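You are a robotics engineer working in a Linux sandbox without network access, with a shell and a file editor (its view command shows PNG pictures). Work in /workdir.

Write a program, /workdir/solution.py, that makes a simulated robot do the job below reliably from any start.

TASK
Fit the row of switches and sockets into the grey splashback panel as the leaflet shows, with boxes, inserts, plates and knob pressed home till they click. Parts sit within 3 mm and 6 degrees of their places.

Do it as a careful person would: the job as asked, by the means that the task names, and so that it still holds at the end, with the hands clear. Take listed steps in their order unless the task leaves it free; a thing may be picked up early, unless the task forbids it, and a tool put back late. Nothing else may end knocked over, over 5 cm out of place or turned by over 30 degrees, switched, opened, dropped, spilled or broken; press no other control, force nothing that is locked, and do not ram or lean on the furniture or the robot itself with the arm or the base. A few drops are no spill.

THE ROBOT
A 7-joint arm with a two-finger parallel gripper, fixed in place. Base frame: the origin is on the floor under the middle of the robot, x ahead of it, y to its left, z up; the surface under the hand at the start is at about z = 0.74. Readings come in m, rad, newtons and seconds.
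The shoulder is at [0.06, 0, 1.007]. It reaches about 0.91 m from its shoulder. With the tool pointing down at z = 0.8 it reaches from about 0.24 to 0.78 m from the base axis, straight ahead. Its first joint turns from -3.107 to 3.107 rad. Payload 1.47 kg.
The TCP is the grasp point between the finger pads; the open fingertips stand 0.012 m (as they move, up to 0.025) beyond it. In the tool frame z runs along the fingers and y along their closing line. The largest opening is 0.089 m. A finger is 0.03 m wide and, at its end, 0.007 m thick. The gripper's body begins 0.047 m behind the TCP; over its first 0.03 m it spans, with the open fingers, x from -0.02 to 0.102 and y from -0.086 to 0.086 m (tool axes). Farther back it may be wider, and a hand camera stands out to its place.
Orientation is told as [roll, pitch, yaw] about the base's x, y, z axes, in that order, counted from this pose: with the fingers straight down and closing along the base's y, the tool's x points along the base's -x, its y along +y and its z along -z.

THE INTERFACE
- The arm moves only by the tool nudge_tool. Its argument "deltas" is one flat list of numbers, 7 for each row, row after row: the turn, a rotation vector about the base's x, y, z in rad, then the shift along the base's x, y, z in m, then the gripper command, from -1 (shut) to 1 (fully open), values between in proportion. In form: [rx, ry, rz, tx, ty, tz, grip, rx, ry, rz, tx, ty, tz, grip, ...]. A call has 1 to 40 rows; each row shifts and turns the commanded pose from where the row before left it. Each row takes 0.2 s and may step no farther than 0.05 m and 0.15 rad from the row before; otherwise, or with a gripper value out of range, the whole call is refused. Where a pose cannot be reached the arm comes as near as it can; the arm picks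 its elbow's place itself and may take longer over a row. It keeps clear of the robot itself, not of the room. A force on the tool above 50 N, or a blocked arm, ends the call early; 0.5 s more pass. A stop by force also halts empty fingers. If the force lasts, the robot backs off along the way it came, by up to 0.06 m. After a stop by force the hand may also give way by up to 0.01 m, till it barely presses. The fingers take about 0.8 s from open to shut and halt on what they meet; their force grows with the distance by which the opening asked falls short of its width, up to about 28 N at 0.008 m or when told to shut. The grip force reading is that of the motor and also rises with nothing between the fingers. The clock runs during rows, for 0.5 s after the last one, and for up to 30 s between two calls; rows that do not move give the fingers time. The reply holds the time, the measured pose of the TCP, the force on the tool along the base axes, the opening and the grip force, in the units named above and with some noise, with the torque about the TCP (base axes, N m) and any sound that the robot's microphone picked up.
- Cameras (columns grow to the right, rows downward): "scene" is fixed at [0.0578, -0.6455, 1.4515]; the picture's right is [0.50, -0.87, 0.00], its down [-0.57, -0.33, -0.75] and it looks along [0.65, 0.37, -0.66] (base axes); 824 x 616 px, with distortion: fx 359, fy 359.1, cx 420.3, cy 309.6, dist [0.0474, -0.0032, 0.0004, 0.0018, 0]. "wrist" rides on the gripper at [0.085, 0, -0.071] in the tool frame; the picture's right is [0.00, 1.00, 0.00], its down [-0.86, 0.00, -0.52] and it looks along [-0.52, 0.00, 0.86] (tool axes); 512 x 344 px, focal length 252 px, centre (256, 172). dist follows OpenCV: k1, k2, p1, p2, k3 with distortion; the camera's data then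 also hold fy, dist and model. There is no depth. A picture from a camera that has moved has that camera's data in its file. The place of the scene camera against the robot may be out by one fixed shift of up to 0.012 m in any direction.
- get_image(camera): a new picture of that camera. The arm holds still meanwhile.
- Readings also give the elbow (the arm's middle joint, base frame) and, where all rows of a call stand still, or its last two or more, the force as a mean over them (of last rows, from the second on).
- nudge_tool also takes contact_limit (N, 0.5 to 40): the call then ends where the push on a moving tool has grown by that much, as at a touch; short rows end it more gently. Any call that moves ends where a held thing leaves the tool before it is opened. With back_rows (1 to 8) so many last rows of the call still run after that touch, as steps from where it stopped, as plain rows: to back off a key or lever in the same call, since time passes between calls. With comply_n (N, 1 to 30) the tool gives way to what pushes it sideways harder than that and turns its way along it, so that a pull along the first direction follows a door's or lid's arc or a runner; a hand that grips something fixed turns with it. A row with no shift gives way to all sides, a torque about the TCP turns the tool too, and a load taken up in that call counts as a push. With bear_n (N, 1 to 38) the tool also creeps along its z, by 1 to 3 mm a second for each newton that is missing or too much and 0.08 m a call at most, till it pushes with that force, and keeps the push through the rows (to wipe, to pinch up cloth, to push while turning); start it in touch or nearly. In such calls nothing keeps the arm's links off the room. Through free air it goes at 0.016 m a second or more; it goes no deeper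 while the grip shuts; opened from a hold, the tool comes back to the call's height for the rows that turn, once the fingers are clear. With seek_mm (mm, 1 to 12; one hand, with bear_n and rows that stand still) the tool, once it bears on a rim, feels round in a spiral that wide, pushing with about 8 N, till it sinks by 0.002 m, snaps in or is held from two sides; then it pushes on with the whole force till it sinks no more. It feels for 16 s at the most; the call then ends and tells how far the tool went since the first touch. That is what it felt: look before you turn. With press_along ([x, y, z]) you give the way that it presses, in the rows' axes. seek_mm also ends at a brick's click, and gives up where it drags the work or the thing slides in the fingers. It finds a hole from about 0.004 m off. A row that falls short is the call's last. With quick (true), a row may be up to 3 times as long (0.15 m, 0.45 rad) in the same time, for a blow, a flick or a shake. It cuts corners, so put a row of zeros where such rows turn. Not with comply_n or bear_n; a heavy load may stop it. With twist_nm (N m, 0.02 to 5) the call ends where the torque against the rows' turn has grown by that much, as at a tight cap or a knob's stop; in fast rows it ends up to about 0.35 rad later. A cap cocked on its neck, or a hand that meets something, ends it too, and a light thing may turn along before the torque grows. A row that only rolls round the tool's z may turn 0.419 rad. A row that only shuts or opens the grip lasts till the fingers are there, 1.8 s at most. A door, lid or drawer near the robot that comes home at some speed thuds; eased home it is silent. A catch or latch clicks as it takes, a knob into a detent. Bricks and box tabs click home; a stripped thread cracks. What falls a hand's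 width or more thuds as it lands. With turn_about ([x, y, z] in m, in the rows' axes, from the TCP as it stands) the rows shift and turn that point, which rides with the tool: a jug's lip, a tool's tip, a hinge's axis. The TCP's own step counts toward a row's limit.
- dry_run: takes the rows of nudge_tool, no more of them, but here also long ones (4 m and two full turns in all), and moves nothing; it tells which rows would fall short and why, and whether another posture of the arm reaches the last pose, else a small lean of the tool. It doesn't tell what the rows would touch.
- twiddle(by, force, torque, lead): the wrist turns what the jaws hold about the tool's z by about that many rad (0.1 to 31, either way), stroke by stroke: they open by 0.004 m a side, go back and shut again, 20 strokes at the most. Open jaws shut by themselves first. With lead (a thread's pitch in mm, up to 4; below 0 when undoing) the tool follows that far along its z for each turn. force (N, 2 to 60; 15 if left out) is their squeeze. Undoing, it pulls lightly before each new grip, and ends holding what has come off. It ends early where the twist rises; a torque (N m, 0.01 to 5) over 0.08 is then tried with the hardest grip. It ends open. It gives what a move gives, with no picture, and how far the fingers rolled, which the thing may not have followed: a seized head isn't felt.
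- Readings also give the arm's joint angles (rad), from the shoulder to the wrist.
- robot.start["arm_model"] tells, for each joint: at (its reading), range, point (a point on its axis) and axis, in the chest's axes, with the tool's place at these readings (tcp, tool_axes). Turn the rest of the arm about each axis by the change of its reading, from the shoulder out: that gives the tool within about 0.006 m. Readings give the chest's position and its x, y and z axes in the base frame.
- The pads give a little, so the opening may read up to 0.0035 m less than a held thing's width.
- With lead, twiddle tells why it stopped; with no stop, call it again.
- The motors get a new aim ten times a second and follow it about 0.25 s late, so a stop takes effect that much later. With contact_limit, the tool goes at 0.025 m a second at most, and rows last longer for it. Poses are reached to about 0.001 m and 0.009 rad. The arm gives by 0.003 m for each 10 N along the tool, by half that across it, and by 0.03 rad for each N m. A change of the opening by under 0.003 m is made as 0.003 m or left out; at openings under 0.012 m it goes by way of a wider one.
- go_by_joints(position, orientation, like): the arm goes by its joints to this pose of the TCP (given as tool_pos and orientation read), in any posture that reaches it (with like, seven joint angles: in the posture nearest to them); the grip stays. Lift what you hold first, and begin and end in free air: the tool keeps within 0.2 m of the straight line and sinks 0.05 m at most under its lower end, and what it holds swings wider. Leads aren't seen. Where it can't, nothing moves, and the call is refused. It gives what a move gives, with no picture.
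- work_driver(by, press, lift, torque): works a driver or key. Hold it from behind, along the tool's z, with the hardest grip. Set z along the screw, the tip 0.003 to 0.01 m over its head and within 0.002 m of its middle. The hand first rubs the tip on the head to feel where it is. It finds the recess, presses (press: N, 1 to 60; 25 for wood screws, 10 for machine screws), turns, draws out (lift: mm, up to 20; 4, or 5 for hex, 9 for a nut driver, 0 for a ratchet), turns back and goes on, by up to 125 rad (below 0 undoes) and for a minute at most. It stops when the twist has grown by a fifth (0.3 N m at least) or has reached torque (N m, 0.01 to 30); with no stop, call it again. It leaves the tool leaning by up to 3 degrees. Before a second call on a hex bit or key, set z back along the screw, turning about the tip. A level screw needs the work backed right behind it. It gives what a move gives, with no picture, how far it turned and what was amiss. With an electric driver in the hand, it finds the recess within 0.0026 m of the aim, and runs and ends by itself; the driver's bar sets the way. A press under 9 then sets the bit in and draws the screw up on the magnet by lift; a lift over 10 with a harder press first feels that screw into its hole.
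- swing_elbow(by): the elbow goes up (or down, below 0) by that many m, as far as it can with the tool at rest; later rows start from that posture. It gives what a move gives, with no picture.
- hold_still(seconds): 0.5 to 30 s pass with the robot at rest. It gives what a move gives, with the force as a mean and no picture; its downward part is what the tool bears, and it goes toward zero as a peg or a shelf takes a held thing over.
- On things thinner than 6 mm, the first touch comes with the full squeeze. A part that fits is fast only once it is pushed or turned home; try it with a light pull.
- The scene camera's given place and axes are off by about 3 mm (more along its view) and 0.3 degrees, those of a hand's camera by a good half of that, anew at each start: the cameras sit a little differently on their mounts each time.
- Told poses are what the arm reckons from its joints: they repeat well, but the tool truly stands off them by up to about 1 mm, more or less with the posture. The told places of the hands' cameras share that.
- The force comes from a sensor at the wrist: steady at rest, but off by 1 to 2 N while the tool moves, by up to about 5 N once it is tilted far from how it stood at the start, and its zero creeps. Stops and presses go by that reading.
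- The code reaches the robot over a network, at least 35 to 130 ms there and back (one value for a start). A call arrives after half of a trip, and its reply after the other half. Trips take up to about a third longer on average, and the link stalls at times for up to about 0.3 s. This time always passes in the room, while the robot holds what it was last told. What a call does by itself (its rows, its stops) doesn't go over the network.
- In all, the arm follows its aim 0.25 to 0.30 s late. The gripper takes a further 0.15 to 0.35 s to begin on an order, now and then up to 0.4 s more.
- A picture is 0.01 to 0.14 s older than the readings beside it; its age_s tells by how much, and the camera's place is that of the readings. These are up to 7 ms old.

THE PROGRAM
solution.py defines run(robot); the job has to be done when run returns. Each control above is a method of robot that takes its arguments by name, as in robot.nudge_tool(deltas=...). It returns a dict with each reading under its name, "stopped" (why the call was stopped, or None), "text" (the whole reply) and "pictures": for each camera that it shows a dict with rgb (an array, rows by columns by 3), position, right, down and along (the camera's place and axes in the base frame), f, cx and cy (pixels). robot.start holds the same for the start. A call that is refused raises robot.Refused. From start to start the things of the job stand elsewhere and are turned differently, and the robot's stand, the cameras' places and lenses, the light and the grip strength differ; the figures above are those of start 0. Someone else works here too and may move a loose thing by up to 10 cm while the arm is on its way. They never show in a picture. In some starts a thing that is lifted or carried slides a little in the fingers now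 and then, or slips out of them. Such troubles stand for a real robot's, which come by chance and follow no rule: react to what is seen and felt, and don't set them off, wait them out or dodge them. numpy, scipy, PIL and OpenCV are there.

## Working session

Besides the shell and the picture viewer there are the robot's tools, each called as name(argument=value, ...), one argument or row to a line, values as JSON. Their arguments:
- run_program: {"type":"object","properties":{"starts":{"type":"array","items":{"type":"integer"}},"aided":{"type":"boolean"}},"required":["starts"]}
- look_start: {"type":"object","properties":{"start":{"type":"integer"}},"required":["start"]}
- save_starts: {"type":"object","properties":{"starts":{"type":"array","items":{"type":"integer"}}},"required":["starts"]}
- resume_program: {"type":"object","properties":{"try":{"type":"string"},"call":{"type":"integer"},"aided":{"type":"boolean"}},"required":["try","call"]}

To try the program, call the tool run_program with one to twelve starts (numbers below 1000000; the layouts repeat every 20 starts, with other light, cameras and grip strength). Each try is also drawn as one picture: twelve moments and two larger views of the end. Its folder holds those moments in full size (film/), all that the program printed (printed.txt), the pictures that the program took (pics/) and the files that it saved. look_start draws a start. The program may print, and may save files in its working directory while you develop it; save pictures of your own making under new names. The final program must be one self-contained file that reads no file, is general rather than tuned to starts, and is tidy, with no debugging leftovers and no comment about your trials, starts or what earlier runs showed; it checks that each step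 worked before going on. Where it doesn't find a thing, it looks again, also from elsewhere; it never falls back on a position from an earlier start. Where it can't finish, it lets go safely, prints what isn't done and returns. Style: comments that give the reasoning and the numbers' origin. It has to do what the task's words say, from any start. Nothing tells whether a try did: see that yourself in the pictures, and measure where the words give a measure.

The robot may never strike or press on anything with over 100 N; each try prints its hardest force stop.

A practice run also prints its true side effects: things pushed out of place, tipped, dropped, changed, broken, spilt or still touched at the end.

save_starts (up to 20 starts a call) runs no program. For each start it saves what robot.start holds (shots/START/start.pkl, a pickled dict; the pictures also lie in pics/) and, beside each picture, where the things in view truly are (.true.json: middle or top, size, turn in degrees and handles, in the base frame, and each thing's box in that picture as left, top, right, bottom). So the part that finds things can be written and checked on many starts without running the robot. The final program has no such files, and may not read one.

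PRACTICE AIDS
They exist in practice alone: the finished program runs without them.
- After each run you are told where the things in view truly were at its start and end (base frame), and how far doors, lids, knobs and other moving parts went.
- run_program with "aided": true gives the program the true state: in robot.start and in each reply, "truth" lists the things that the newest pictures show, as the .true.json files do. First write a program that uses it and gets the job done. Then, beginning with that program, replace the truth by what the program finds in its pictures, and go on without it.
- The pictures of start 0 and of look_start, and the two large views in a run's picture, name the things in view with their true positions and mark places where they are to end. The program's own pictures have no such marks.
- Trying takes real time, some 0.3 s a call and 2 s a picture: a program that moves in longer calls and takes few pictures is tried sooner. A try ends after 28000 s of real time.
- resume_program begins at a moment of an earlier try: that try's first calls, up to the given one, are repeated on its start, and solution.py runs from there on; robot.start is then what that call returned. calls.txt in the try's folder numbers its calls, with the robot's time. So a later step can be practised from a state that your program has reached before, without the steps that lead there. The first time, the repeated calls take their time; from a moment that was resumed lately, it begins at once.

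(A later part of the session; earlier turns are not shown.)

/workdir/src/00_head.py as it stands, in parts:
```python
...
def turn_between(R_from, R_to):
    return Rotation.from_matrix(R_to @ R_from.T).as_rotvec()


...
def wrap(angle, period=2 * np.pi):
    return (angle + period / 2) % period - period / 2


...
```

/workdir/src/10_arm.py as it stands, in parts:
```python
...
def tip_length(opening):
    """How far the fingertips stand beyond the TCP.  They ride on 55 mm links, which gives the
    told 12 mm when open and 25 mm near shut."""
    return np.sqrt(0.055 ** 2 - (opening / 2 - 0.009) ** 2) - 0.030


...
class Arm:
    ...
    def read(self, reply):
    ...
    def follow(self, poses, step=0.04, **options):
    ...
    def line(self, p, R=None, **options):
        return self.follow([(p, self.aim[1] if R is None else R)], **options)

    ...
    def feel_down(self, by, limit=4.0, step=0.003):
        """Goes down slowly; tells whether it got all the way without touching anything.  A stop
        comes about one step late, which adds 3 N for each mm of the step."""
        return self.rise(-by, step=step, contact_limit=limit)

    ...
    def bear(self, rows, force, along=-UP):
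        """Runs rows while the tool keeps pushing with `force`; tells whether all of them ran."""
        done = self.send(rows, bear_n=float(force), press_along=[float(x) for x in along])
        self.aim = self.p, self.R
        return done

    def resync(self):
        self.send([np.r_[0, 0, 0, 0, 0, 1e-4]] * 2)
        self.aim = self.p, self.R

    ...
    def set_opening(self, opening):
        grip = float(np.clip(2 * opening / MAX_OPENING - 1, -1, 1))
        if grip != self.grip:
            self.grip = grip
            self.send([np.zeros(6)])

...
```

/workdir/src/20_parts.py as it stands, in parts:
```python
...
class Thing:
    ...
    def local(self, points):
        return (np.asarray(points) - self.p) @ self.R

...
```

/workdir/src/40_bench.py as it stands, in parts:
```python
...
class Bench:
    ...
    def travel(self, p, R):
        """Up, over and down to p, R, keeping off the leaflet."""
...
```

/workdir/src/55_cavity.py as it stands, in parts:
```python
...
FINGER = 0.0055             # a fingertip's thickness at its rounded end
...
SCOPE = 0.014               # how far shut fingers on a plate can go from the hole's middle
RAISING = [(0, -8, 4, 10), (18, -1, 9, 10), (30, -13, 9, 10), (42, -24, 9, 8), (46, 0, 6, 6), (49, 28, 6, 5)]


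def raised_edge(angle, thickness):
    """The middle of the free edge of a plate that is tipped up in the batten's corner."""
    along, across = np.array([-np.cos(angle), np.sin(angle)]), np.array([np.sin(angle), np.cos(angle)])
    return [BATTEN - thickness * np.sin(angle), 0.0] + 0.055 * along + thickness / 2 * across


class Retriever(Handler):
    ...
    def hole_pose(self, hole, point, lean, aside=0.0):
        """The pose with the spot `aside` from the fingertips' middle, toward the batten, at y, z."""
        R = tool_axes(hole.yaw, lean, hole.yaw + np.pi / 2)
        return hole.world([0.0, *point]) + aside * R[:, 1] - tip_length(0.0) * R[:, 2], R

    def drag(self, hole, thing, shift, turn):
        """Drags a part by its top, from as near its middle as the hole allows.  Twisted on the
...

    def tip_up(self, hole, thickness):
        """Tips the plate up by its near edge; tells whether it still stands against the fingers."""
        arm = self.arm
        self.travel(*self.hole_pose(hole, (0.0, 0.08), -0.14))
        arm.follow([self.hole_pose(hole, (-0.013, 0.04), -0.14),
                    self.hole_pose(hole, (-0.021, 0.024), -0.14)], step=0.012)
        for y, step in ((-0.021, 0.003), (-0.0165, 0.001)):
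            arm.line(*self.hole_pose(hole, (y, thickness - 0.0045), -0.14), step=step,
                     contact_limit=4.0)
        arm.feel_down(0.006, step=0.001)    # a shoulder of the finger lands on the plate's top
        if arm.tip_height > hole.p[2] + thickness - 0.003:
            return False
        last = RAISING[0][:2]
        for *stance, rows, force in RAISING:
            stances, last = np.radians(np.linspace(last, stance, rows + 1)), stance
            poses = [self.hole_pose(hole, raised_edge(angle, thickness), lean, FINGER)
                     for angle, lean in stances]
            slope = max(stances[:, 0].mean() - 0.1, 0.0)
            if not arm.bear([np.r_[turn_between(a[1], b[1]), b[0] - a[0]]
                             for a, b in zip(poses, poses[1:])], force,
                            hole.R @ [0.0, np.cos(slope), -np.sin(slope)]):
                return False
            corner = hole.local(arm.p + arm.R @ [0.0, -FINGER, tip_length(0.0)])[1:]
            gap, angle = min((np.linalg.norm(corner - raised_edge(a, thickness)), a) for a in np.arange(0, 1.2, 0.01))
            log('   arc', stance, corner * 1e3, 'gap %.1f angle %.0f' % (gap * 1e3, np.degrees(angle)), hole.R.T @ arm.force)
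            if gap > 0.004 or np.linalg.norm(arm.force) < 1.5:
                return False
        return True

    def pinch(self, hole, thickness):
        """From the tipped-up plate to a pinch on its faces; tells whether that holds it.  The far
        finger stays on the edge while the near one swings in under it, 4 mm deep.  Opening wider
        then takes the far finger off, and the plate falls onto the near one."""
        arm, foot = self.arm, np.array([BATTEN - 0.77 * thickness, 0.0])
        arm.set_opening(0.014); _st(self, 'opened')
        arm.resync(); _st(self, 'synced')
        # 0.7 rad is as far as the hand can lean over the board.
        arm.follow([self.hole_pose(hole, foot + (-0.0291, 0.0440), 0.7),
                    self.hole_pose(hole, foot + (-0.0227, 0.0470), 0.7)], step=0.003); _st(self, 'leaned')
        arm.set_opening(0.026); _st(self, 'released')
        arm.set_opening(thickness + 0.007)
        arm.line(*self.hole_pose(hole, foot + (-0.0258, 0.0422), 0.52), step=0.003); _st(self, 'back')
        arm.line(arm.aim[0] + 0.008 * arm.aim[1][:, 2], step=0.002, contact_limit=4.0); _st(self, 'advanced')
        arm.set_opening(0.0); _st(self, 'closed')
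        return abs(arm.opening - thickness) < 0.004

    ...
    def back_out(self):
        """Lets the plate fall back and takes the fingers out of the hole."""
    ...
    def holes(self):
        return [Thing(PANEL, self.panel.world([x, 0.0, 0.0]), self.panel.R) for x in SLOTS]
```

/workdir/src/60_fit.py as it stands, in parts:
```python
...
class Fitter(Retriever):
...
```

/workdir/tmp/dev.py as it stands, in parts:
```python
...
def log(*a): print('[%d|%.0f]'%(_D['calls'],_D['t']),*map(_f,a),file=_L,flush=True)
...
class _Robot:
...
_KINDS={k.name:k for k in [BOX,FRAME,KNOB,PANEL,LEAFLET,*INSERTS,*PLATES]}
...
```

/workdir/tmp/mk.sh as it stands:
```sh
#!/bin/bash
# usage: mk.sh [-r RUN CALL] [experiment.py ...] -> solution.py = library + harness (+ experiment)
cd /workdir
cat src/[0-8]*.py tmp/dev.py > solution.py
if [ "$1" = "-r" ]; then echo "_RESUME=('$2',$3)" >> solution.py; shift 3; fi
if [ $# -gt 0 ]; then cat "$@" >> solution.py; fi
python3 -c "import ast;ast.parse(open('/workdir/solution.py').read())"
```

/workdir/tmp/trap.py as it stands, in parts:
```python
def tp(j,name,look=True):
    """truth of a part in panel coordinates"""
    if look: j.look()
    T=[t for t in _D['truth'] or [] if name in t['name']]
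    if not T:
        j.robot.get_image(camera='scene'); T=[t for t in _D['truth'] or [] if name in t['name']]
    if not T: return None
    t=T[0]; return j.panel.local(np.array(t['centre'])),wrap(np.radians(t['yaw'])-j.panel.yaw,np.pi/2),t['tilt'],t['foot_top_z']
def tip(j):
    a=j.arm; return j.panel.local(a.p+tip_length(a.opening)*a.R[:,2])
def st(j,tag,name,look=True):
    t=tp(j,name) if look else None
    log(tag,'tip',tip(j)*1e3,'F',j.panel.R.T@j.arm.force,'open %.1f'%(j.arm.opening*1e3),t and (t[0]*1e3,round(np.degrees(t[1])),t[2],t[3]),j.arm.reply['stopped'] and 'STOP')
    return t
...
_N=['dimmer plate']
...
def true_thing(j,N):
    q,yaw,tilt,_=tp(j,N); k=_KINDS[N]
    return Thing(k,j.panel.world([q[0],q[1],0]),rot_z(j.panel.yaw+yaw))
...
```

View /workdir/tmp/m.png

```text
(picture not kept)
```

```bash
cd /workdir; cat > tmp/e35.py <<'EOF'
def soft_raise(j,hole,T,name=None,w=0.02,aside=0.0055,lean=-1,n=12,verbose=True,first=10):
    arm=j.arm; arm.set_opening(0.0)
    RAISING[:]=[(0,-8,4,first),(18,-1,9,first)]
    if not j.tip_up(hole,T): return False
    def show(tag,look=True):
        t=tp(j,name) if look else None
        log('   ',tag,'open %.1f'%(arm.opening*1e3),hole.local(arm.p+tip_length(0)*arm.R[:,2])[1:]*1e3,hole.R.T@arm.force,t and (t[2],t[3])); return t
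    arm.set_opening(w); arm.resync()
    if verbose: show('opened')
    last=(18,-1)
    for a,l,k in [(22,lean,3),(36,lean,n),(48,lean,6)]:
        S=np.radians(np.linspace(last,(a,l),k+1))[1:]; last=(a,l)
        if not arm.follow([j.hole_pose(hole,raised_edge(u,T),v,aside) for u,v in S]): log('  stop at',a); return False
        if verbose or a==48: t=show(a)
    return bool(t[2]>35)
EOF
cat > tmp/v.py <<'EOF'
_CASE=('socket plate',1)
_VARS=[('soft20',soft_raise,dict(w=0.02))]*2+[('soft26',soft_raise,dict(w=0.026))]*2
EOF
tmp/mk.sh -r 061_start190 248 tmp/trap.py tmp/e33.py tmp/e35.py tmp/v.py
```

```text
(no output)
```

resume_program(
  try="061_start190",
  call=248,
  aided=true,
)

```text
start 190: the program ran to its end; ended at 570 s after 89 calls; force stops 0; side effects: none; picture: runs/075_start190/film.png
truly, at the start (base frame, m): cover frame middle [0.431, 0.12, 0.746], turned -48.0 degrees; flush box middle [0.335, 0.426, 0.758], turned 164.0 degrees; flush box middle [0.2, 0.41, 0.758], turned -132.0 degrees; flush box middle [0.247, 0.309, 0.758], turned -175.0 degrees; flush box middle [0.19, 0.554, 0.758], turned -70.0 degrees; red light switch insert middle [0.709, 0.039, 0.758], turned -123.0 degrees; blue dimmer insert middle [0.582, -0.05, 0.766], turned -78.0 degrees; black socket insert middle [0.864, -0.128, 0.758], turned -138.0 degrees; green aerial insert middle [0.738, -0.161, 0.758], turned 67.0 degrees; rocker plate middle [0.857, -0.012, 0.748], turned 124.0 degrees; dimmer plate middle [0.522, 0.398, 0.746], turned -120.0 degrees; socket plate middle [0.45, 0.295, 0.748], turned 73.0 degrees; aerial plate middle [0.412, 0.583, 0.748], turned 158.0 degrees; dimmer knob middle [0.79, -0.047, 0.747], turned -175.0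 degrees
truly, at the end (base frame, m): cover frame middle [0.431, 0.12, 0.746], turned -48.0 degrees; flush box middle [0.335, 0.426, 0.758], turned 164.0 degrees; flush box middle [0.2, 0.41, 0.758], turned -132.0 degrees; flush box middle [0.247, 0.309, 0.758], turned -175.0 degrees; flush box middle [0.19, 0.554, 0.758], turned -70.0 degrees; dimmer plate middle [0.522, 0.398, 0.746], turned -120.0 degrees; socket plate middle [0.475, 0.284, 0.748], turned 45.0 degrees; aerial plate middle [0.412, 0.583, 0.748], turned 158.0 degrees; leaflet middle [0.745, 0.425, 0.873], turned -50.0 degrees
```

```bash
cd /workdir; tmp/L "" "" 200 | grep -v arc
```

```text
[259|467]     opened open 20.0 [-7.5 26. ] [0.4 0.4 0. ] (0, [0.74, 0.755])
[261|468]     22 open 19.2 [-11.1  27.4] [-0.2  3.9 -2.3] (0, [0.74, 0.755])
[263|471]     36 open 20.0 [-7.2 38.2] [0.4 0.4 0. ] (0, [0.74, 0.755])
[265|473]     48 open 20.0 [-1.1 46. ] [ 0.3  0.3 -0.3] (0, [0.74, 0.755])
[265|473] ATTEMPT soft20 at -1 17 2 False []
[280|493]     opened open 20.0 [-6.9 25.7] [ 0.4  0.5 -0.1] (0, [0.74, 0.755])
[282|494]     22 open 19.2 [-11.2  27. ] [ 0.5  5.4 -3.3] (0, [0.74, 0.755])
[284|497]     36 open 20.0 [-7.8 38.5] [ 0.1  0.  -0.3] (0, [0.74, 0.755])
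[286|499]     48 open 20.0 [-1.1 46.4] [ 0.5  0.2 -0.3] (0, [0.74, 0.755])
[286|499] ATTEMPT soft20 at -1 18 0 False []
[301|519]     opened open 27.2 [-8.2 25.5] [ 0.1 -2.   0.5] (26, [0.74, 0.778])
[303|520]     22 open 26.0 [-10.4  27.6] [ 0.8  3.  -2.1] (24, [0.74, 0.777])
[305|523]     36 open 26.8 [-7.1 39.1] [ 0.1 -1.4  1.7] (36, [0.74, 0.785])
[307|525]     48 open 26.8 [-0.1 47.1] [-0.1 -1.1  2.4] (49, [0.74, 0.791])
[307|525] ATTEMPT soft26 at -1 18 0 True []
[327|558]     opened open 26.8 [-8.8 27.1] [ 0.4 -3.3  1.9] (24, [0.74, 0.776])
[329|559]     22 open 26.0 [-10.3  26.9] [ 1.5  3.  -0.8] (22, [0.74, 0.775])
[331|562]     36 open 26.0 [-6.5 38.5] [ 0.4  0.4 -0.4] (0, [0.74, 0.755])
[333|564]     48 open 26.0 [-0.4 45.1] [ 0.5  0.4 -0.2] (0, [0.74, 0.755])
[333|564] ATTEMPT soft26 at 1 18 0 False []
```

```bash
cd /workdir; cat > tmp/e35.py <<'EOF'
def soft_raise(j,hole,T,name=None,w=0.026,aside=0.003,a0=12,n=8,verbose=False,first=8,leans=(-8,-6,-3,0)):
    arm=j.arm; arm.set_opening(0.0)
    RAISING[:]=[(0,-8,4,first),(a0,leans[0],6,first)]
    if not j.tip_up(hole,T): log('  first fails'); return False
    out=[]
    def show(tag):
        t=tp(j,name)
        out.append('%s: tilt %d tip %s F %s'%(tag,t[2],hole.local(arm.p+tip_length(0)*arm.R[:,2])[1:]*1e3,(hole.R.T@arm.force)[1:])); return t
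    arm.set_opening(w); arm.resync()
    t=show('opened')
    last=(a0+2,leans[0])
    for a,l,k in [(22,leans[1],4),(36,leans[2],n),(48,leans[3],4)]:
        if t[2]==0: break
        S=np.radians(np.linspace(last,(a,l),k+1))[1:]; last=(a,l)
        if not arm.follow([j.hole_pose(hole,raised_edge(u,T),v,aside) for u,v in S]): log('  stop at',a); return False
        if verbose or a in(22,48): t=show(a)
    log('  ',' | '.join(out))
    return bool(t[2]>35)
EOF
cat > tmp/v.py <<'EOF'
_CASE=('socket plate',1)
_VARS=[('slow',soft_raise,dict(n=10)),('fast',soft_raise,dict(n=2))]*6
EOF
tmp/mk.sh -r 061_start190 248 tmp/trap.py tmp/e33.py tmp/e35.py tmp/v.py
```

```text
(no output)
```

resume_program(
  try="061_start190",
  call=248,
  aided=true,
)

```text
start 190: the program ran to its end; ended at 803 s after 255 calls; force stops 0; side effects: none; picture: runs/076_start190/film.png
truly, at the start (base frame, m): cover frame middle [0.431, 0.12, 0.746], turned -48.0 degrees; flush box middle [0.335, 0.426, 0.758], turned 164.0 degrees; flush box middle [0.2, 0.41, 0.758], turned -132.0 degrees; flush box middle [0.247, 0.309, 0.758], turned -175.0 degrees; flush box middle [0.19, 0.554, 0.758], turned -70.0 degrees; red light switch insert middle [0.709, 0.039, 0.758], turned -123.0 degrees; blue dimmer insert middle [0.582, -0.05, 0.766], turned -78.0 degrees; black socket insert middle [0.864, -0.128, 0.758], turned -138.0 degrees; green aerial insert middle [0.738, -0.161, 0.758], turned 67.0 degrees; rocker plate middle [0.857, -0.012, 0.748], turned 124.0 degrees; dimmer plate middle [0.522, 0.398, 0.746], turned -120.0 degrees; socket plate middle [0.45, 0.295, 0.748], turned 73.0 degrees; aerial plate middle [0.412, 0.583, 0.748], turned 158.0 degrees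; dimmer knob middle [0.79, -0.047, 0.747], turned -175.0 degrees
truly, at the end (base frame, m): cover frame middle [0.431, 0.12, 0.746], turned -48.0 degrees; flush box middle [0.335, 0.426, 0.758], turned 164.0 degrees; flush box middle [0.2, 0.41, 0.758], turned -132.0 degrees; flush box middle [0.247, 0.309, 0.758], turned -175.0 degrees; flush box middle [0.19, 0.554, 0.758], turned -70.0 degrees; black socket insert middle [0.864, -0.128, 0.758], turned -138.0 degrees; dimmer plate middle [0.522, 0.398, 0.746], turned -120.0 degrees; socket plate middle [0.468, 0.28, 0.748], turned 45.0 degrees; aerial plate middle [0.412, 0.583, 0.748], turned 158.0 degrees; leaflet middle [0.745, 0.425, 0.873], turned -50.0 degrees
```

```bash
cd /workdir; tmp/L "" "" 200 | grep -v arc
```

```text
[259|466]    opened: tilt 0 tip [-10.   21.6] F [ 0.2 -0.2]
[259|466] ATTEMPT slow at -1 17 2 False []
[274|485]    opened: tilt 0 tip [-9.8 21. ] F [ 0.4 -0.4]
[274|485] ATTEMPT fast at -1 18 0 False []
[294|510]    opened: tilt 20 tip [-10.5  21.7] F [-3.5  1.2] | 22: tilt 26 tip [-9.4 27.7] F [-2.3  1.2] | 48: tilt 0 tip [ 2.9 45.5] F [ 0.1 -0.3]
[294|510] ATTEMPT slow at -1 18 0 False []
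[314|533]    opened: tilt 18 tip [-11.5  21. ] F [-3.7  1.1] | 22: tilt 27 tip [-9.2 28.9] F [-2.6  1.5] | 48: tilt 53 tip [ 2.4 46.6] F [-1.4  1.5]
[314|533] ATTEMPT fast at -2 18 0 True []
[339|572]    opened: tilt 18 tip [-12.6  21.9] F [-3.3  0.6] | 22: tilt 27 tip [-8.9 28. ] F [-2.4  0.8] | 48: tilt 53 tip [ 3.2 46.2] F [-1.   2.1]
[339|572] ATTEMPT slow at -2 18 0 True []
[364|608]    opened: tilt 18 tip [-12.   20.9] F [-4.1  1.2] | 22: tilt 27 tip [-8.8 28.5] F [-2.8  1.7] | 48: tilt 55 tip [ 3.  47.3] F [-0.8  2.1]
[364|608] ATTEMPT fast at -2 18 0 True []
[389|646]    opened: tilt 18 tip [-12.   21.1] F [-3.6  0.9] | 22: tilt 27 tip [-8.9 28.6] F [-2.   0.4] | 48: tilt 54 tip [ 3.2 46.8] F [-0.9  2.2]
[389|646] ATTEMPT slow at -1 18 0 True []
[414|682]    opened: tilt 18 tip [-11.9  21.3] F [-3.5  1.3] | 22: tilt 27 tip [-9.4 28.2] F [-2.1  0.9] | 48: tilt 53 tip [ 2.2 46.8] F [-1.4  1.7]
[414|682] ATTEMPT fast at 1 18 0 True []
[439|719]    opened: tilt 18 tip [-11.9  21. ] F [-3.8  1.1] | 22: tilt 28 tip [-8.7 29. ] F [-1.9  0.7] | 48: tilt 0 tip [ 2.1 46.1] F [ 0.1 -0.2]
[439|719] ATTEMPT slow at 1 18 0 False []
[459|742]    opened: tilt 18 tip [-12.3  20.9] F [-3.7  1.3] | 22: tilt 28 tip [-9.4 29.2] F [-2.3  1.4] | 48: tilt 55 tip [ 3.1 47.2] F [-1.3  1.8]
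[459|742] ATTEMPT fast at -1 18 0 True []
[479|774]    opened: tilt 0 tip [-10.2  21.8] F [ 2.1 -1.7]
[479|774] ATTEMPT slow at -1 18 0 False []
[499|798]    opened: tilt 18 tip [-12.2  21.1] F [-3.8  1.3] | 22: tilt 27 tip [-9.2 28.4] F [-2.7  1.7] | 48: tilt 55 tip [ 3.6 47.2] F [-1.3  1.9]
[499|798] ATTEMPT fast at -1 18 0 True []
```

```bash
cd /workdir; cp src/55_cavity.py tmp/55_old.py; python3 - <<'EOF'
s=open('src/55_cavity.py').read()
s=s.replace("RAISING = [(0, -8, 4, 10), (18, -1, 9, 10), (30, -13, 9, 10), (42, -24, 9, 8), (46, 0, 6, 6), (49, 28, 6, 5)]\n","")
a=s.index("    def tip_up("); b=s.index("    def pinch(")
s=s[:a]+'''    def arc(self, hole, thickness, first, last, rows, aside=FINGER):
        """Poses on the rising edge, between two stances of (plate's slope, lean) in degrees."""
        return [self.hole_pose(hole, raised_edge(angle, thickness), lean, aside)
                for angle, lean in np.radians(np.linspace(first, last, rows + 1))]

    def push_up(self, hole, thickness, first, last, rows, force):
        """Follows an arc while pushing along the plate; tells whether the plate still resists."""
        arm, poses = self.arm, self.arc(hole, thickness, first, last, rows)
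        slope = max(np.radians(first[0] + last[0]) / 2 - 0.1, 0.0)
        if not arm.bear([np.r_[turn_between(a[1], b[1]), b[0] - a[0]] for a, b in zip(poses, poses[1:])],
                        force, hole.R @ [0.0, np.cos(slope), -np.sin(slope)]):
            return False
        corner = hole.local(arm.p + arm.R @ [0.0, -FINGER, tip_length(0.0)])[1:]
        gap, angle = min((np.linalg.norm(corner - raised_edge(a, thickness)), a) for a in np.arange(0, 1.2, 0.01))
        log('   arc', last, corner * 1e3, 'gap %.1f angle %.0f' % (gap * 1e3, np.degrees(angle)), hole.R.T @ arm.force)
        return gap < 0.004 and np.linalg.norm(arm.force) > force / 2

    def tip_up(self, hole, thickness):
        """Tips the plate up by its near edge; tells whether it still stands against the fingers."""
        arm = self.arm
        self.travel(*self.hole_pose(hole, (0.0, 0.08), -0.14))
        arm.follow([self.hole_pose(hole, (-0.013, 0.04), -0.14),
                    self.hole_pose(hole, (-0.021, 0.024), -0.14)], step=0.012)
        for y, step in ((-0.021, 0.003), (-0.0165, 0.001)):
            arm.line(*self.hole_pose(hole, (y, thickness - 0.0045), -0.14), step=step,
                     contact_limit=4.0)
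        arm.feel_down(0.006, step=0.001)    # a shoulder of the finger lands on the plate's top
        if (arm.tip_height > hole.p[2] + thickness - 0.003
                or not self.push_up(hole, thickness, (0, -8), (0, -8), 4, 8.0)
                or not self.push_up(hole, thickness, (0, -8), (13, -8), 6, 8.0)):
            return False
        # Near 28 degrees the plate can jump in its corner, and shut fingers would take that as a
        # blow.  Opened, the far finger folds on its spring instead: it pushes with just 3 N.
        arm.set_opening(0.026)
        arm.resync()
        arm.follow(self.arc(hole, thickness, (16, -8), (20, -6), 2, 0.003)
                   + self.arc(hole, thickness, (27, -4), (41, 0), 2, 0.003))
        arm.set_opening(0.0); _st(self, 'shut')
        return (self.push_up(hole, thickness, (43, 0), (46, 0), 3, 6.0)
                and self.push_up(hole, thickness, (46, 0), (49, 28), 6, 5.0))

'''+s[b:]
open('src/55_cavity.py','w').write(s)
EOF
cat > tmp/e36.py <<'EOF'
import re
def _st(j,tag):
    if tag in _SHOW: return st(j,tag,_N[0])
def run(robot):
    j=Fitter(_Robot(robot)); arm=j.arm; P=j.panel
    name=_CASE; _N[0]=name; T=_KINDS[name].outlines[0].top; n=0
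    for _ in range(4*_COUNT):
        t=true_thing(j,name); hole=min(j.holes(),key=lambda h:np.linalg.norm(h.p-t.p)); x,y,_=hole.local(t.p); a=wrap(t.yaw-hole.yaw,np.pi/2)
        if abs(x)>0.0045 or abs(a)>0.07 or y<0.0155:
            ok=abs(x)<0.005 and abs(a)<0.1; j.drag(hole,t,np.array([-1.1*x,(0.023 if ok else 0.008)-y]),-a); continue
        up=j.tip_up(hole,T); t1=tp(j,name)[2]; ok=up and j.pinch(hole,T); t2=tp(j,name)[2]
        log('ATTEMPT','at %.0f %.0f %.0f'%(x*1e3,y*1e3,np.degrees(a)),'up',up,t1,'pinch',ok,t2,'%.1f'%(arm.opening*1e3)); j.back_out(); n+=1
        if n==_COUNT: break
EOF
echo "_CASE='socket plate'; _COUNT=8; _SHOW=('shut',)" > tmp/v.py
tmp/mk.sh -r 061_start190 248 tmp/trap.py tmp/e36.py tmp/v.py
```

```text
(no output)
```

resume_program(
  try="061_start190",
  call=248,
  aided=true,
)

```text
start 190: the program ran to its end; ended at 621 s after 144 calls; force stops 0; side effects: none; picture: runs/077_start190/film.png
truly, at the start (base frame, m): cover frame middle [0.431, 0.12, 0.746], turned -48.0 degrees; flush box middle [0.335, 0.426, 0.758], turned 164.0 degrees; flush box middle [0.2, 0.41, 0.758], turned -132.0 degrees; flush box middle [0.247, 0.309, 0.758], turned -175.0 degrees; flush box middle [0.19, 0.554, 0.758], turned -70.0 degrees; red light switch insert middle [0.709, 0.039, 0.758], turned -123.0 degrees; blue dimmer insert middle [0.582, -0.05, 0.766], turned -78.0 degrees; black socket insert middle [0.864, -0.128, 0.758], turned -138.0 degrees; green aerial insert middle [0.738, -0.161, 0.758], turned 67.0 degrees; rocker plate middle [0.857, -0.012, 0.748], turned 124.0 degrees; dimmer plate middle [0.522, 0.398, 0.746], turned -120.0 degrees; socket plate middle [0.45, 0.295, 0.748], turned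 73.0 degrees; aerial plate middle [0.412, 0.583, 0.748], turned 158.0 degrees; dimmer knob middle [0.79, -0.047, 0.747], turned -175.0 degrees
truly, at the end (base frame, m): cover frame middle [0.431, 0.12, 0.746], turned -48.0 degrees; flush box middle [0.335, 0.426, 0.758], turned 164.0 degrees; flush box middle [0.2, 0.41, 0.758], turned -132.0 degrees; flush box middle [0.247, 0.309, 0.758], turned -175.0 degrees; flush box middle [0.19, 0.554, 0.758], turned -70.0 degrees; black socket insert middle [0.864, -0.128, 0.758], turned -138.0 degrees; dimmer plate middle [0.522, 0.398, 0.746], turned -120.0 degrees; socket plate middle [0.471, 0.286, 0.748], turned 45.0 degrees; aerial plate middle [0.412, 0.583, 0.748], turned 158.0 degrees; leaflet middle [0.745, 0.425, 0.873], turned -50.0 degrees
```

```bash
cd /workdir; tmp/L "" "" 170 | grep -vE "arc \((0|13),"
```

```text
[261|469] shut tip [-35.4  -3.   41.3] F [ 0.1  0.4 -0.2] open 0.0 (array([-36.2,  18.4,   8. ]), 0, 0, [0.74, 0.755]) None
[262|471]    arc (46, 0) [ 8.5 40.4] gap 6.9 angle 47 [ 0.3  0.1 -0.3]
[264|471] ATTEMPT at -1 17 2 up False 0 pinch False 0 0.0
[279|490] shut tip [-35.4  -1.4  41.6] F [0.4 0.2 0. ] open 0.0 (array([-36.9,  16.3,   8. ]), 0, 0, [0.74, 0.755]) None
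[280|492]    arc (46, 0) [10.1 40.6] gap 7.7 angle 49 [ 0.4  0.4 -0.1]
[282|492] ATTEMPT at -1 18 0 up False 0 pinch False 0 0.0
[297|511] shut tip [-34.9  -1.5  41.2] F [0.2 0.2 0. ] open 0.0 (array([-36.2,  17. ,   8. ]), 0, 0, [0.74, 0.755]) None
[298|512]    arc (46, 0) [10.4 40.5] gap 8.0 angle 49 [0.3 0.1 0.1]
[300|512] ATTEMPT at -1 16 0 up False 0 pinch False 0 0.0
[315|532] shut tip [-35.3  -1.2  41.7] F [ 0.4  0.1 -0.4] open 0.0 (array([-35.5,  17.7,   8. ]), 0, 0, [0.74, 0.755]) None
[316|533]    arc (46, 0) [10.1 40.6] gap 7.8 angle 49 [ 0.1  0.3 -0.3]
[318|533] ATTEMPT at -1 17 0 up False 0 pinch False 0 0.0
[333|554] shut tip [-35.5  -0.8  41.2] F [0.4 0.1 0. ] open 0.0 (array([-37.7,  18.4,   8. ]), 0, 0, [0.74, 0.755]) None
[334|555]    arc (46, 0) [10.5 40.6] gap 8.0 angle 49 [ 0.4  0.2 -0.3]
[336|555] ATTEMPT at -0 18 0 up False 0 pinch False 0 0.0
[351|575] shut tip [-35.7  -0.5  41.8] F [ 0.6  0.1 -0.2] open 0.0 (array([-37.7,  18.4,   8. ]), 0, 0, [0.74, 0.755]) None
[352|576]    arc (46, 0) [10.6 40.6] gap 8.0 angle 50 [ 0.4  0.1 -0.3]
[354|576] ATTEMPT at -2 18 0 up False 0 pinch False 0 0.0
[369|596] shut tip [-35.8  -1.2  41.2] F [ 0.4  0.2 -0.5] open 0.0 (array([-39.1,  17. ,   8. ]), 0, 0, [0.74, 0.755]) None
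[370|598]    arc (46, 0) [ 9.8 40.1] gap 7.9 angle 48 [ 0.4 -0.1 -0.3]
[372|598] ATTEMPT at -2 18 0 up False 0 pinch False 0 0.0
[387|618] shut tip [-35.5  -1.6  42.5] F [ 0.5  0.2 -0.3] open 0.0 (array([-39.1,  17. ,   8. ]), 0, 0, [0.74, 0.755]) None
[388|619]    arc (46, 0) [10.  40.6] gap 7.6 angle 49 [ 0.4  0.1 -0.3]
[390|619] ATTEMPT at -4 17 0 up False 0 pinch False 0 0.0
```

```bash
cd /workdir; python3 - <<'EOF'
s=open('src/55_cavity.py').read()
s=s.replace("""        arm.resync()
        arm.follow(self.arc(hole, thickness, (16, -8), (20, -6), 2, 0.003)
                   + self.arc(hole, thickness, (27, -4), (41, 0), 2, 0.003))
""","""        arm.resync(); _st(self, 'soft')
        arm.follow(self.arc(hole, thickness, (16, -8), (20, -6), 2, 0.003)
                   + self.arc(hole, thickness, (27, -4), (41, 0), 2, 0.003)); _st(self, 'past')
""")
open('src/55_cavity.py','w').write(s)
EOF
cat >> tmp/e36.py <<'EOF'
def _st(j,tag):
    if tag in _SHOW:
        t=tp(j,_N[0]); log('   ',tag,'tip',tip(j)[1:]*1e3,'F',(j.panel.R.T@j.arm.force)[1:],'open %.0f'%(j.arm.opening*1e3),'tilt',t[2],t[0][1:]*1e3)
EOF
echo "_CASE='socket plate'; _COUNT=4; _SHOW=('shut','soft','past')" > tmp/v.py
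tmp/mk.sh -r 061_start190 248 tmp/trap.py tmp/e36.py tmp/v.py
```

```text
(no output)
```

resume_program(
  try="061_start190",
  call=248,
  aided=true,
)

```text
start 190: the program ran to its end; ended at 537 s after 80 calls; force stops 0; side effects: none; picture: runs/078_start190/film.png
truly, at the start (base frame, m): cover frame middle [0.431, 0.12, 0.746], turned -48.0 degrees; flush box middle [0.335, 0.426, 0.758], turned 164.0 degrees; flush box middle [0.2, 0.41, 0.758], turned -132.0 degrees; flush box middle [0.247, 0.309, 0.758], turned -175.0 degrees; flush box middle [0.19, 0.554, 0.758], turned -70.0 degrees; red light switch insert middle [0.709, 0.039, 0.758], turned -123.0 degrees; blue dimmer insert middle [0.582, -0.05, 0.766], turned -78.0 degrees; black socket insert middle [0.864, -0.128, 0.758], turned -138.0 degrees; green aerial insert middle [0.738, -0.161, 0.758], turned 67.0 degrees; rocker plate middle [0.857, -0.012, 0.748], turned 124.0 degrees; dimmer plate middle [0.522, 0.398, 0.746], turned -120.0 degrees; socket plate middle [0.45, 0.295, 0.748], turned 73.0 degrees; aerial plate middle [0.412, 0.583, 0.748], turned 158.0 degrees; dimmer knob middle [0.79, -0.047, 0.747], turned -175.0 degrees
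truly, at the end (base frame, m): cover frame middle [0.431, 0.12, 0.746], turned -48.0 degrees; flush box middle [0.335, 0.426, 0.758], turned 164.0 degrees; flush box middle [0.2, 0.41, 0.758], turned -132.0 degrees; flush box middle [0.247, 0.309, 0.758], turned -175.0 degrees; flush box middle [0.19, 0.554, 0.758], turned -70.0 degrees; blue dimmer insert middle [0.582, -0.05, 0.766], turned -78.0 degrees; black socket insert middle [0.864, -0.128, 0.758], turned -138.0 degrees; dimmer plate middle [0.522, 0.398, 0.746], turned -120.0 degrees; socket plate middle [0.472, 0.285, 0.748], turned 45.0 degrees; aerial plate middle [0.412, 0.583, 0.748], turned 158.0 degrees; leaflet middle [0.745, 0.425, 0.873], turned -50.0 degrees
```

```bash
cd /workdir; tmp/L "" "" 170 | grep -vE "arc \((0),"
```

```text
[256|464]    arc (13, -8) [-9.4 19.6] gap 1.1 angle 13 [-0.6 -7.4  1. ]
[259|466]     soft tip [-10.1  22.1] F [ 1.1 -0.3] open 26 tilt 0 [18.4  8. ]
[261|468]     past tip [-3.5 41.4] F [ 0.1 -0.4] open 26 tilt 0 [18.4  8. ]
[263|469]     shut tip [-2.5 42. ] F [ 0.1 -0.4] open 0 tilt 0 [18.4  8. ]
[264|471]    arc (46, 0) [ 8.  40.4] gap 6.5 angle 46 [ 0.6  0.1 -0.3]
[266|471] ATTEMPT at -1 17 2 up False 0 pinch False 0 0.0
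[276|485]    arc (13, -8) [-9.2 19. ] gap 0.8 angle 12 [-0.4 -7.9  0.8]
[279|487]     soft tip [-10.7  22. ] F [-3.4  1.2] open 27 tilt 21 [17.7 17. ]
[281|489]     past tip [-1.6 42. ] F [-1.6  1.6] open 27 tilt 46 [21.9 25. ]
[283|490]     shut tip [-1.8 41.6] F [ 0.2 -0.5] open 0 tilt 0 [17.7  8. ]
[284|492]    arc (46, 0) [ 9.8 40.2] gap 7.8 angle 48 [ 0.4  0.4 -0.2]
[286|492] ATTEMPT at -1 18 0 up False 0 pinch False 0 0.0
[296|506]    arc (13, -8) [-9.4 19.1] gap 1.1 angle 12 [ 0.2 -6.9  0.8]
[299|508]     soft tip [-12.   21.6] F [-3.3  1. ] open 27 tilt 19 [17.7 17. ]
[301|510]     past tip [-1.7 41.8] F [-1.5  1.5] open 27 tilt 46 [21.2 25. ]
[303|512]     shut tip [-0.8 41.5] F [0.1 0. ] open 0 tilt 0 [17.7  8. ]
[304|513]    arc (46, 0) [ 9.4 40.7] gap 7.2 angle 48 [0.5 0.4 0. ]
[306|513] ATTEMPT at -1 18 0 up False 0 pinch False 0 0.0
[316|527]    arc (13, -8) [-9.2 20.2] gap 0.9 angle 13 [-0.5 -7.4  0.8]
[319|530]     soft tip [-11.6  22.2] F [-3.3  1.1] open 27 tilt 19 [17.7 17. ]
[321|531]     past tip [-1.6 42.2] F [-1.4  1.8] open 27 tilt 46 [21.2 25. ]
[323|533]     shut tip [-1.4 41.7] F [ 0.  -0.3] open 0 tilt 0 [17.  8.]
[324|534]    arc (46, 0) [10.4 40.6] gap 7.9 angle 49 [ 0.4 -0.1 -0.3]
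[326|534] ATTEMPT at -1 18 0 up False 0 pinch False 0 0.0
```

```bash
cd /workdir; python3 - <<'EOF'
s=open('src/55_cavity.py').read()
a=s.index("        arm.set_opening(0.026)\n        arm.resync(); _st(self, 'soft')"); b=s.index("    def pinch(")
s=s[:a]+'''        arm.set_opening(_W)
        arm.resync(); _st(self, 'soft')
        arm.follow(self.arc(hole, thickness, (17, -7), (20, -5), 1, _A)
                   + self.arc(hole, thickness, (28, -2), (44, 4), 2, _A)); _st(self, 'past')
        ok = arm.follow(self.arc(hole, thickness, (45, 8), _END, 4, _A)); _st(self, 'leant')
        return ok

'''+s[b:]
s=s.replace("""        arm.set_opening(0.014); _st(self, 'opened')
        arm.resync(); _st(self, 'synced')
""","")
open('src/55_cavity.py','w').write(s)
EOF
echo "_CASE='socket plate'; _COUNT=6; _SHOW=('soft','past','leant','leaned','released','advanced'); _W=0.016; _A=0.003; _END=(52,28)" > tmp/v.py
tmp/mk.sh -r 061_start190 248 tmp/trap.py tmp/e36.py tmp/v.py
```

```text
(no output)
```

resume_program(
  try="061_start190",
  call=248,
  aided=true,
)

```text
start 190: the program ran to its end; ended at 679 s after 188 calls; force stops 0; side effects: none; picture: runs/079_start190/film.png
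truly, at the start (base frame, m): cover frame middle [0.431, 0.12, 0.746], turned -48.0 degrees; flush box middle [0.335, 0.426, 0.758], turned 164.0 degrees; flush box middle [0.2, 0.41, 0.758], turned -132.0 degrees; flush box middle [0.247, 0.309, 0.758], turned -175.0 degrees; flush box middle [0.19, 0.554, 0.758], turned -70.0 degrees; red light switch insert middle [0.709, 0.039, 0.758], turned -123.0 degrees; blue dimmer insert middle [0.582, -0.05, 0.766], turned -78.0 degrees; black socket insert middle [0.864, -0.128, 0.758], turned -138.0 degrees; green aerial insert middle [0.738, -0.161, 0.758], turned 67.0 degrees; rocker plate middle [0.857, -0.012, 0.748], turned 124.0 degrees; dimmer plate middle [0.522, 0.398, 0.746], turned -120.0 degrees; socket plate middle [0.45, 0.295, 0.748], turned 73.0 degrees; aerial plate middle [0.412, 0.583, 0.748], turned 158.0 degrees; dimmer knob middle [0.79, -0.047, 0.747], turned -175.0 degrees
truly, at the end (base frame, m): cover frame middle [0.431, 0.12, 0.746], turned -48.0 degrees; flush box middle [0.335, 0.426, 0.758], turned 164.0 degrees; flush box middle [0.2, 0.41, 0.758], turned -132.0 degrees; flush box middle [0.247, 0.309, 0.758], turned -175.0 degrees; flush box middle [0.19, 0.554, 0.758], turned -70.0 degrees; red light switch insert middle [0.709, 0.039, 0.758], turned -123.0 degrees; black socket insert middle [0.864, -0.128, 0.758], turned -138.0 degrees; green aerial insert middle [0.738, -0.161, 0.758], turned 67.0 degrees; rocker plate middle [0.857, -0.012, 0.748], turned 124.0 degrees; dimmer plate middle [0.522, 0.398, 0.746], turned -120.0 degrees; socket plate middle [0.471, 0.278, 0.748], turned 45.0 degrees; aerial plate middle [0.412, 0.583, 0.748], turned 158.0 degrees; dimmer knob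 middle [0.79, -0.047, 0.747], turned -175.0 degrees; leaflet middle [0.745, 0.425, 0.873], turned -50.0 degrees
```

```bash
cd /workdir; tmp/L "" "" 170 | grep -vE "arc \(|tilt 0"
```

```text
[274|478] ATTEMPT at -1 17 2 up True 0 pinch False 0 0.0
[287|496]     soft tip [-11.9  21.3] F [-3.   0.5] open 16 tilt 16 [17. 15.]
[289|498]     past tip [ 0.5 43.6] F [-1.5  2. ] open 16 tilt 47 [21.9 25. ]
[291|499]     leant tip [ 5.5 47. ] F [-1.9  2.9] open 16 tilt 61 [25.4 27. ]
[294|501]     leaned tip [13.6 47.6] F [-1.5  2.6] open 16 tilt 73 [30.4 28. ]
[296|502]     released tip [14.6 46.7] F [-0.4 -0.5] open 26 tilt 73 [30.4 28. ]
[300|506]     advanced tip [13.4 48.5] F [-1.9  1.6] open 22 tilt 73 [30.4 28. ]
[302|507] ATTEMPT at -1 18 0 up True 61 pinch False 71 0.0
[320|538]     soft tip [-11.9  21.2] F [-3.   0.6] open 16 tilt 16 [17. 15.]
[322|540]     past tip [ 0.6 43.9] F [-1.4  1.9] open 16 tilt 48 [21.9 25. ]
[324|542]     leant tip [ 6.7 48.1] F [-1.8  2.5] open 16 tilt 66 [27.6 28. ]
[327|544]     leaned tip [14.7 48. ] F [-1.6  1.9] open 16 tilt 73 [30.4 28. ]
[329|545]     released tip [14.3 47.2] F [-0.6 -0.5] open 26 tilt 73 [30.4 28. ]
[333|548]     advanced tip [14.6 48.8] F [-0.3  0.7] open 22 tilt 73 [30.4 28. ]
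[335|550] ATTEMPT at 1 18 0 up True 66 pinch False 71 0.0
[353|581]     soft tip [-10.5  21.5] F [-3.   0.6] open 16 tilt 17 [17. 15.]
[355|582]     past tip [-0.7 43.5] F [-1.3  1. ] open 16 tilt 46 [21.2 25. ]
[357|584]     leant tip [ 5.7 47.7] F [-1.9  3.3] open 16 tilt 64 [26.9 28. ]
[360|586]     leaned tip [13.4 47.9] F [-1.7  3. ] open 16 tilt 72 [29.7 28. ]
[362|587]     released tip [13.7 47. ] F [-0.5 -0.8] open 26 tilt 73 [31.1 28. ]
[366|591]     advanced tip [13.2 48.7] F [-0.4  1.2] open 22 tilt 72 [29.7 28. ]
[368|592] ATTEMPT at 1 18 0 up True 64 pinch False 68 0.0
[369|594] STOPPED nudge_tool stopped in row 4: the held thing left the tool; the commanded pose is now the measured one
[386|622]     soft tip [-10.3  21.3] F [-3.1  0.8] open 16 tilt 16 [17. 16.]
[388|624]     past tip [-0.5 43.6] F [-1.8  1.3] open 16 tilt 45 [21.2 25. ]
[390|626]     leant tip [ 5.3 47.9] F [-1.5  2.3] open 16 tilt 61 [26.2 28. ]
[393|628]     leaned tip [13.8 48.1] F [-1.   2.5] open 16 tilt 70 [29. 28.]
[395|629]     released tip [13.5 46.8] F [-0.6 -0.4] open 26 tilt 73 [30.4 28. ]
[399|632]     advanced tip [12.7 48.3] F [-0.8  0.6] open 22 tilt 73 [30.4 28. ]
[401|634] ATTEMPT at 2 18 0 up True 61 pinch False 68 0.0
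[402|635] STOPPED nudge_tool stopped in row 3: the held thing left the tool; the commanded pose is now the measured one
[419|664]     soft tip [-11.3  21.2] F [-2.3  0.8] open 16 tilt 17 [17. 15.]
[421|665]     past tip [ 0.2 43.7] F [-1.6  1.7] open 16 tilt 47 [21.2 25. ]
[423|667]     leant tip [ 5.9 47.5] F [-2.2  3.5] open 16 tilt 62 [26.9 28. ]
[426|669]     leaned tip [14.1 47.7] F [-1.5  3. ] open 16 tilt 73 [30.4 28. ]
[428|670]     released tip [14.1 46.6] F [-0.3 -0.3] open 26 tilt 73 [30.4 28. ]
[432|674]     advanced tip [12.9 48.4] F [-1.6  1.6] open 22 tilt 73 [30.4 28. ]
[433|676] STOPPED nudge_tool stopped in row 1: the held thing left the tool; the commanded pose is now the measured one
[434|676] ATTEMPT at 2 18 0 up True 63 pinch False 69 0.0
```

```bash
cd /workdir; python3 - <<'EOF'
s=open('src/55_cavity.py').read()
s=s.replace("""        arm.follow([self.hole_pose(hole, foot + (-0.0291, 0.0440), 0.7),
                    self.hole_pose(hole, foot + (-0.0227, 0.0470), 0.7)], step=0.003); _st(self, 'leaned')""",
"""        arm.follow([self.hole_pose(hole, foot + (-0.031, 0.0445), 0.7),
                    self.hole_pose(hole, foot + _P, 0.7)], step=0.003); _st(self, 'leaned')""")
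open('src/55_cavity.py','w').write(s)
EOF
echo "_CASE='socket plate'; _COUNT=5; _SHOW=('leant','leaned','released','advanced'); _W=0.016; _A=0.003; _END=(49,26); _P=(-0.028,0.0455)" > tmp/v.py
tmp/mk.sh -r 061_start190 248 tmp/trap.py tmp/e36.py tmp/v.py
```

```text
(no output)
```

resume_program(
  try="061_start190",
  call=248,
  aided=true,
)

```text
start 190: the program ran to its end; ended at 662 s after 160 calls; force stops 0; side effects: none; picture: runs/080_start190/film.png
truly, at the start (base frame, m): cover frame middle [0.431, 0.12, 0.746], turned -48.0 degrees; flush box middle [0.335, 0.426, 0.758], turned 164.0 degrees; flush box middle [0.2, 0.41, 0.758], turned -132.0 degrees; flush box middle [0.247, 0.309, 0.758], turned -175.0 degrees; flush box middle [0.19, 0.554, 0.758], turned -70.0 degrees; red light switch insert middle [0.709, 0.039, 0.758], turned -123.0 degrees; blue dimmer insert middle [0.582, -0.05, 0.766], turned -78.0 degrees; black socket insert middle [0.864, -0.128, 0.758], turned -138.0 degrees; green aerial insert middle [0.738, -0.161, 0.758], turned 67.0 degrees; rocker plate middle [0.857, -0.012, 0.748], turned 124.0 degrees; dimmer plate middle [0.522, 0.398, 0.746], turned -120.0 degrees; socket plate middle [0.45, 0.295, 0.748], turned 73.0 degrees; aerial plate middle [0.412, 0.583, 0.748], turned 158.0 degrees; dimmer knob middle [0.79, -0.047, 0.747], turned -175.0 degrees
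truly, at the end (base frame, m): cover frame middle [0.431, 0.12, 0.746], turned -48.0 degrees; flush box middle [0.335, 0.426, 0.758], turned 164.0 degrees; flush box middle [0.2, 0.41, 0.758], turned -132.0 degrees; flush box middle [0.247, 0.309, 0.758], turned -175.0 degrees; flush box middle [0.19, 0.554, 0.758], turned -70.0 degrees; red light switch insert middle [0.709, 0.039, 0.758], turned -123.0 degrees; black socket insert middle [0.864, -0.128, 0.758], turned -138.0 degrees; green aerial insert middle [0.738, -0.161, 0.758], turned 67.0 degrees; rocker plate middle [0.857, -0.012, 0.748], turned 124.0 degrees; dimmer plate middle [0.522, 0.398, 0.746], turned -120.0 degrees; socket plate middle [0.464, 0.275, 0.748], turned 44.0 degrees; aerial plate middle [0.412, 0.583, 0.748], turned 158.0 degrees; dimmer knob middle [0.79, -0.047, 0.747], turned -175.0 degrees; leaflet middle [0.745, 0.425, 0.873], turned -50.0 degrees
```

```bash
cd /workdir; tmp/L "" "" 170 | grep -vE "arc \(|tilt 0"
```

```text
[261|469]     leant tip [ 3.9 45.9] F [-2.3  2.5] open 16 tilt 55 [23.3 27. ]
[264|471]     leaned tip [ 8.4 46.5] F [-2.   3.1] open 16 tilt 66 [27.6 28. ]
[266|472]     released tip [ 9.3 47.3] F [1.8 1.7] open 26 tilt 51 [19.8 26. ]
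[270|476]     advanced tip [15.5 34.8] F [-0.4 -0.4] open 22 tilt 52 [20.5 26. ]
[272|478] ATTEMPT at -1 17 2 up True 55 pinch True 60 15.2
[294|514]     leant tip [ 2.5 45.4] F [-2.3  2.7] open 16 tilt 54 [23.3 27. ]
[297|516]     leaned tip [ 8.  46.3] F [-1.3  2.7] open 16 tilt 65 [27.6 28. ]
[299|517]     released tip [ 9.9 46.7] F [1.4 2.9] open 26 tilt 51 [20.5 26. ]
[303|521]     advanced tip [15.  34.8] F [-0.1 -0.5] open 22 tilt 51 [20.5 26. ]
[305|523] ATTEMPT at 1 18 0 up True 54 pinch True 60 15.2
[327|559]     leant tip [ 3.6 46.7] F [-2.1  2. ] open 16 tilt 57 [24.7 27. ]
[330|561]     leaned tip [ 8.8 46.8] F [-0.9  2.1] open 16 tilt 65 [26.9 28. ]
[332|562]     released tip [ 9.5 47. ] F [1.8 2.2] open 26 tilt 51 [19.8 26. ]
[336|566]     advanced tip [14.8 35.1] F [-0.3 -0.6] open 22 tilt 51 [20.5 26. ]
[338|567] ATTEMPT at 2 18 0 up True 58 pinch True 60 15.2
[360|604]     leant tip [ 2.8 45.3] F [-2.5  2.6] open 16 tilt 53 [23.3 26. ]
[363|605]     leaned tip [ 8.  46.3] F [-2.1  2.8] open 16 tilt 66 [26.9 28. ]
[365|606]     released tip [ 9.8 46.9] F [1.3 2.4] open 26 tilt 51 [19.8 26. ]
[369|611]     advanced tip [15.6 34.4] F [-0.2 -0.4] open 22 tilt 52 [19.8 26. ]
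[371|612] ATTEMPT at 2 18 0 up True 53 pinch True 60 15.2
[393|648]     leant tip [ 3.2 46.1] F [-1.8  2.5] open 16 tilt 57 [24.7 27. ]
[396|650]     leaned tip [ 8.9 46.3] F [-1.7  3.4] open 16 tilt 67 [28.3 28. ]
[398|651]     released tip [ 9.9 46.8] F [1.7 2.5] open 26 tilt 51 [19.8 26. ]
[402|655]     advanced tip [15.4 34.4] F [-0.7  0.3] open 22 tilt 52 [20.5 26. ]
[404|657] ATTEMPT at 1 18 0 up True 57 pinch True 60 15.2
```

```bash
cd /workdir; echo "_CASE='dimmer plate'; _COUNT=8; _SHOW=('leaned','released'); _W=0.016; _A=0.003; _END=(49,26); _P=(-0.028,0.0455)" > tmp/v.py
tmp/mk.sh -r 061_start198 64 tmp/trap.py tmp/e36.py tmp/v.py
```

```text
(no output)
```

resume_program(
  try="061_start198",
  call=64,
  aided=true,
)

```text
start 198: the program ran to its end; ended at 421 s after 228 calls; force stops 0; side effects: none; picture: runs/081_start198/film.png
truly, at the start (base frame, m): cover frame middle [0.468, -0.005, 0.746], turned 91.0 degrees; flush box middle [0.611, 0.307, 0.758], turned 40.0 degrees; flush box middle [0.471, 0.479, 0.758], turned -177.0 degrees; flush box middle [0.753, 0.243, 0.758], turned -81.0 degrees; flush box middle [0.441, 0.212, 0.758], turned -179.0 degrees; red light switch insert middle [0.693, -0.438, 0.758], turned 43.0 degrees; blue dimmer insert middle [0.522, -0.419, 0.766], turned 86.0 degrees; black socket insert middle [0.662, -0.554, 0.758], turned 150.0 degrees; green aerial insert middle [0.498, -0.307, 0.758], turned -38.0 degrees; rocker plate middle [0.505, -0.555, 0.748], turned -118.0 degrees; dimmer plate middle [0.609, -0.07, 0.746], turned -10.0 degrees; socket plate middle [0.714, -0.244, 0.748], turned 140.0 degrees; aerial plate middle [0.719, -0.049, 0.748], turned 1.0 degrees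; dimmer knob middle [0.467, -0.201, 0.747], turned 101.0 degrees
truly, at the end (base frame, m): cover frame middle [0.468, -0.005, 0.746], turned 91.0 degrees; flush box middle [0.611, 0.307, 0.758], turned 40.0 degrees; flush box middle [0.471, 0.479, 0.758], turned -177.0 degrees; flush box middle [0.753, 0.243, 0.758], turned -81.0 degrees; flush box middle [0.441, 0.212, 0.758], turned -179.0 degrees; red light switch insert middle [0.693, -0.438, 0.758], turned 43.0 degrees; blue dimmer insert middle [0.522, -0.419, 0.766], turned 86.0 degrees; black socket insert middle [0.662, -0.554, 0.758], turned 150.0 degrees; green aerial insert middle [0.498, -0.307, 0.758], turned -38.0 degrees; rocker plate middle [0.505, -0.555, 0.748], turned -118.0 degrees; dimmer plate middle [0.626, -0.055, 0.746], turned 1.0 degrees; socket plate middle [0.714, -0.244, 0.748], turned 140.0 degrees; aerial plate middle [0.719, -0.049, 0.748], turned 1.0 degrees; dimmer knob middle [0.467, -0.201, 0.747], turned 101.0 degrees; leaflet middle [0.889, -0.074, 0.873], turned -92.0 degrees
```

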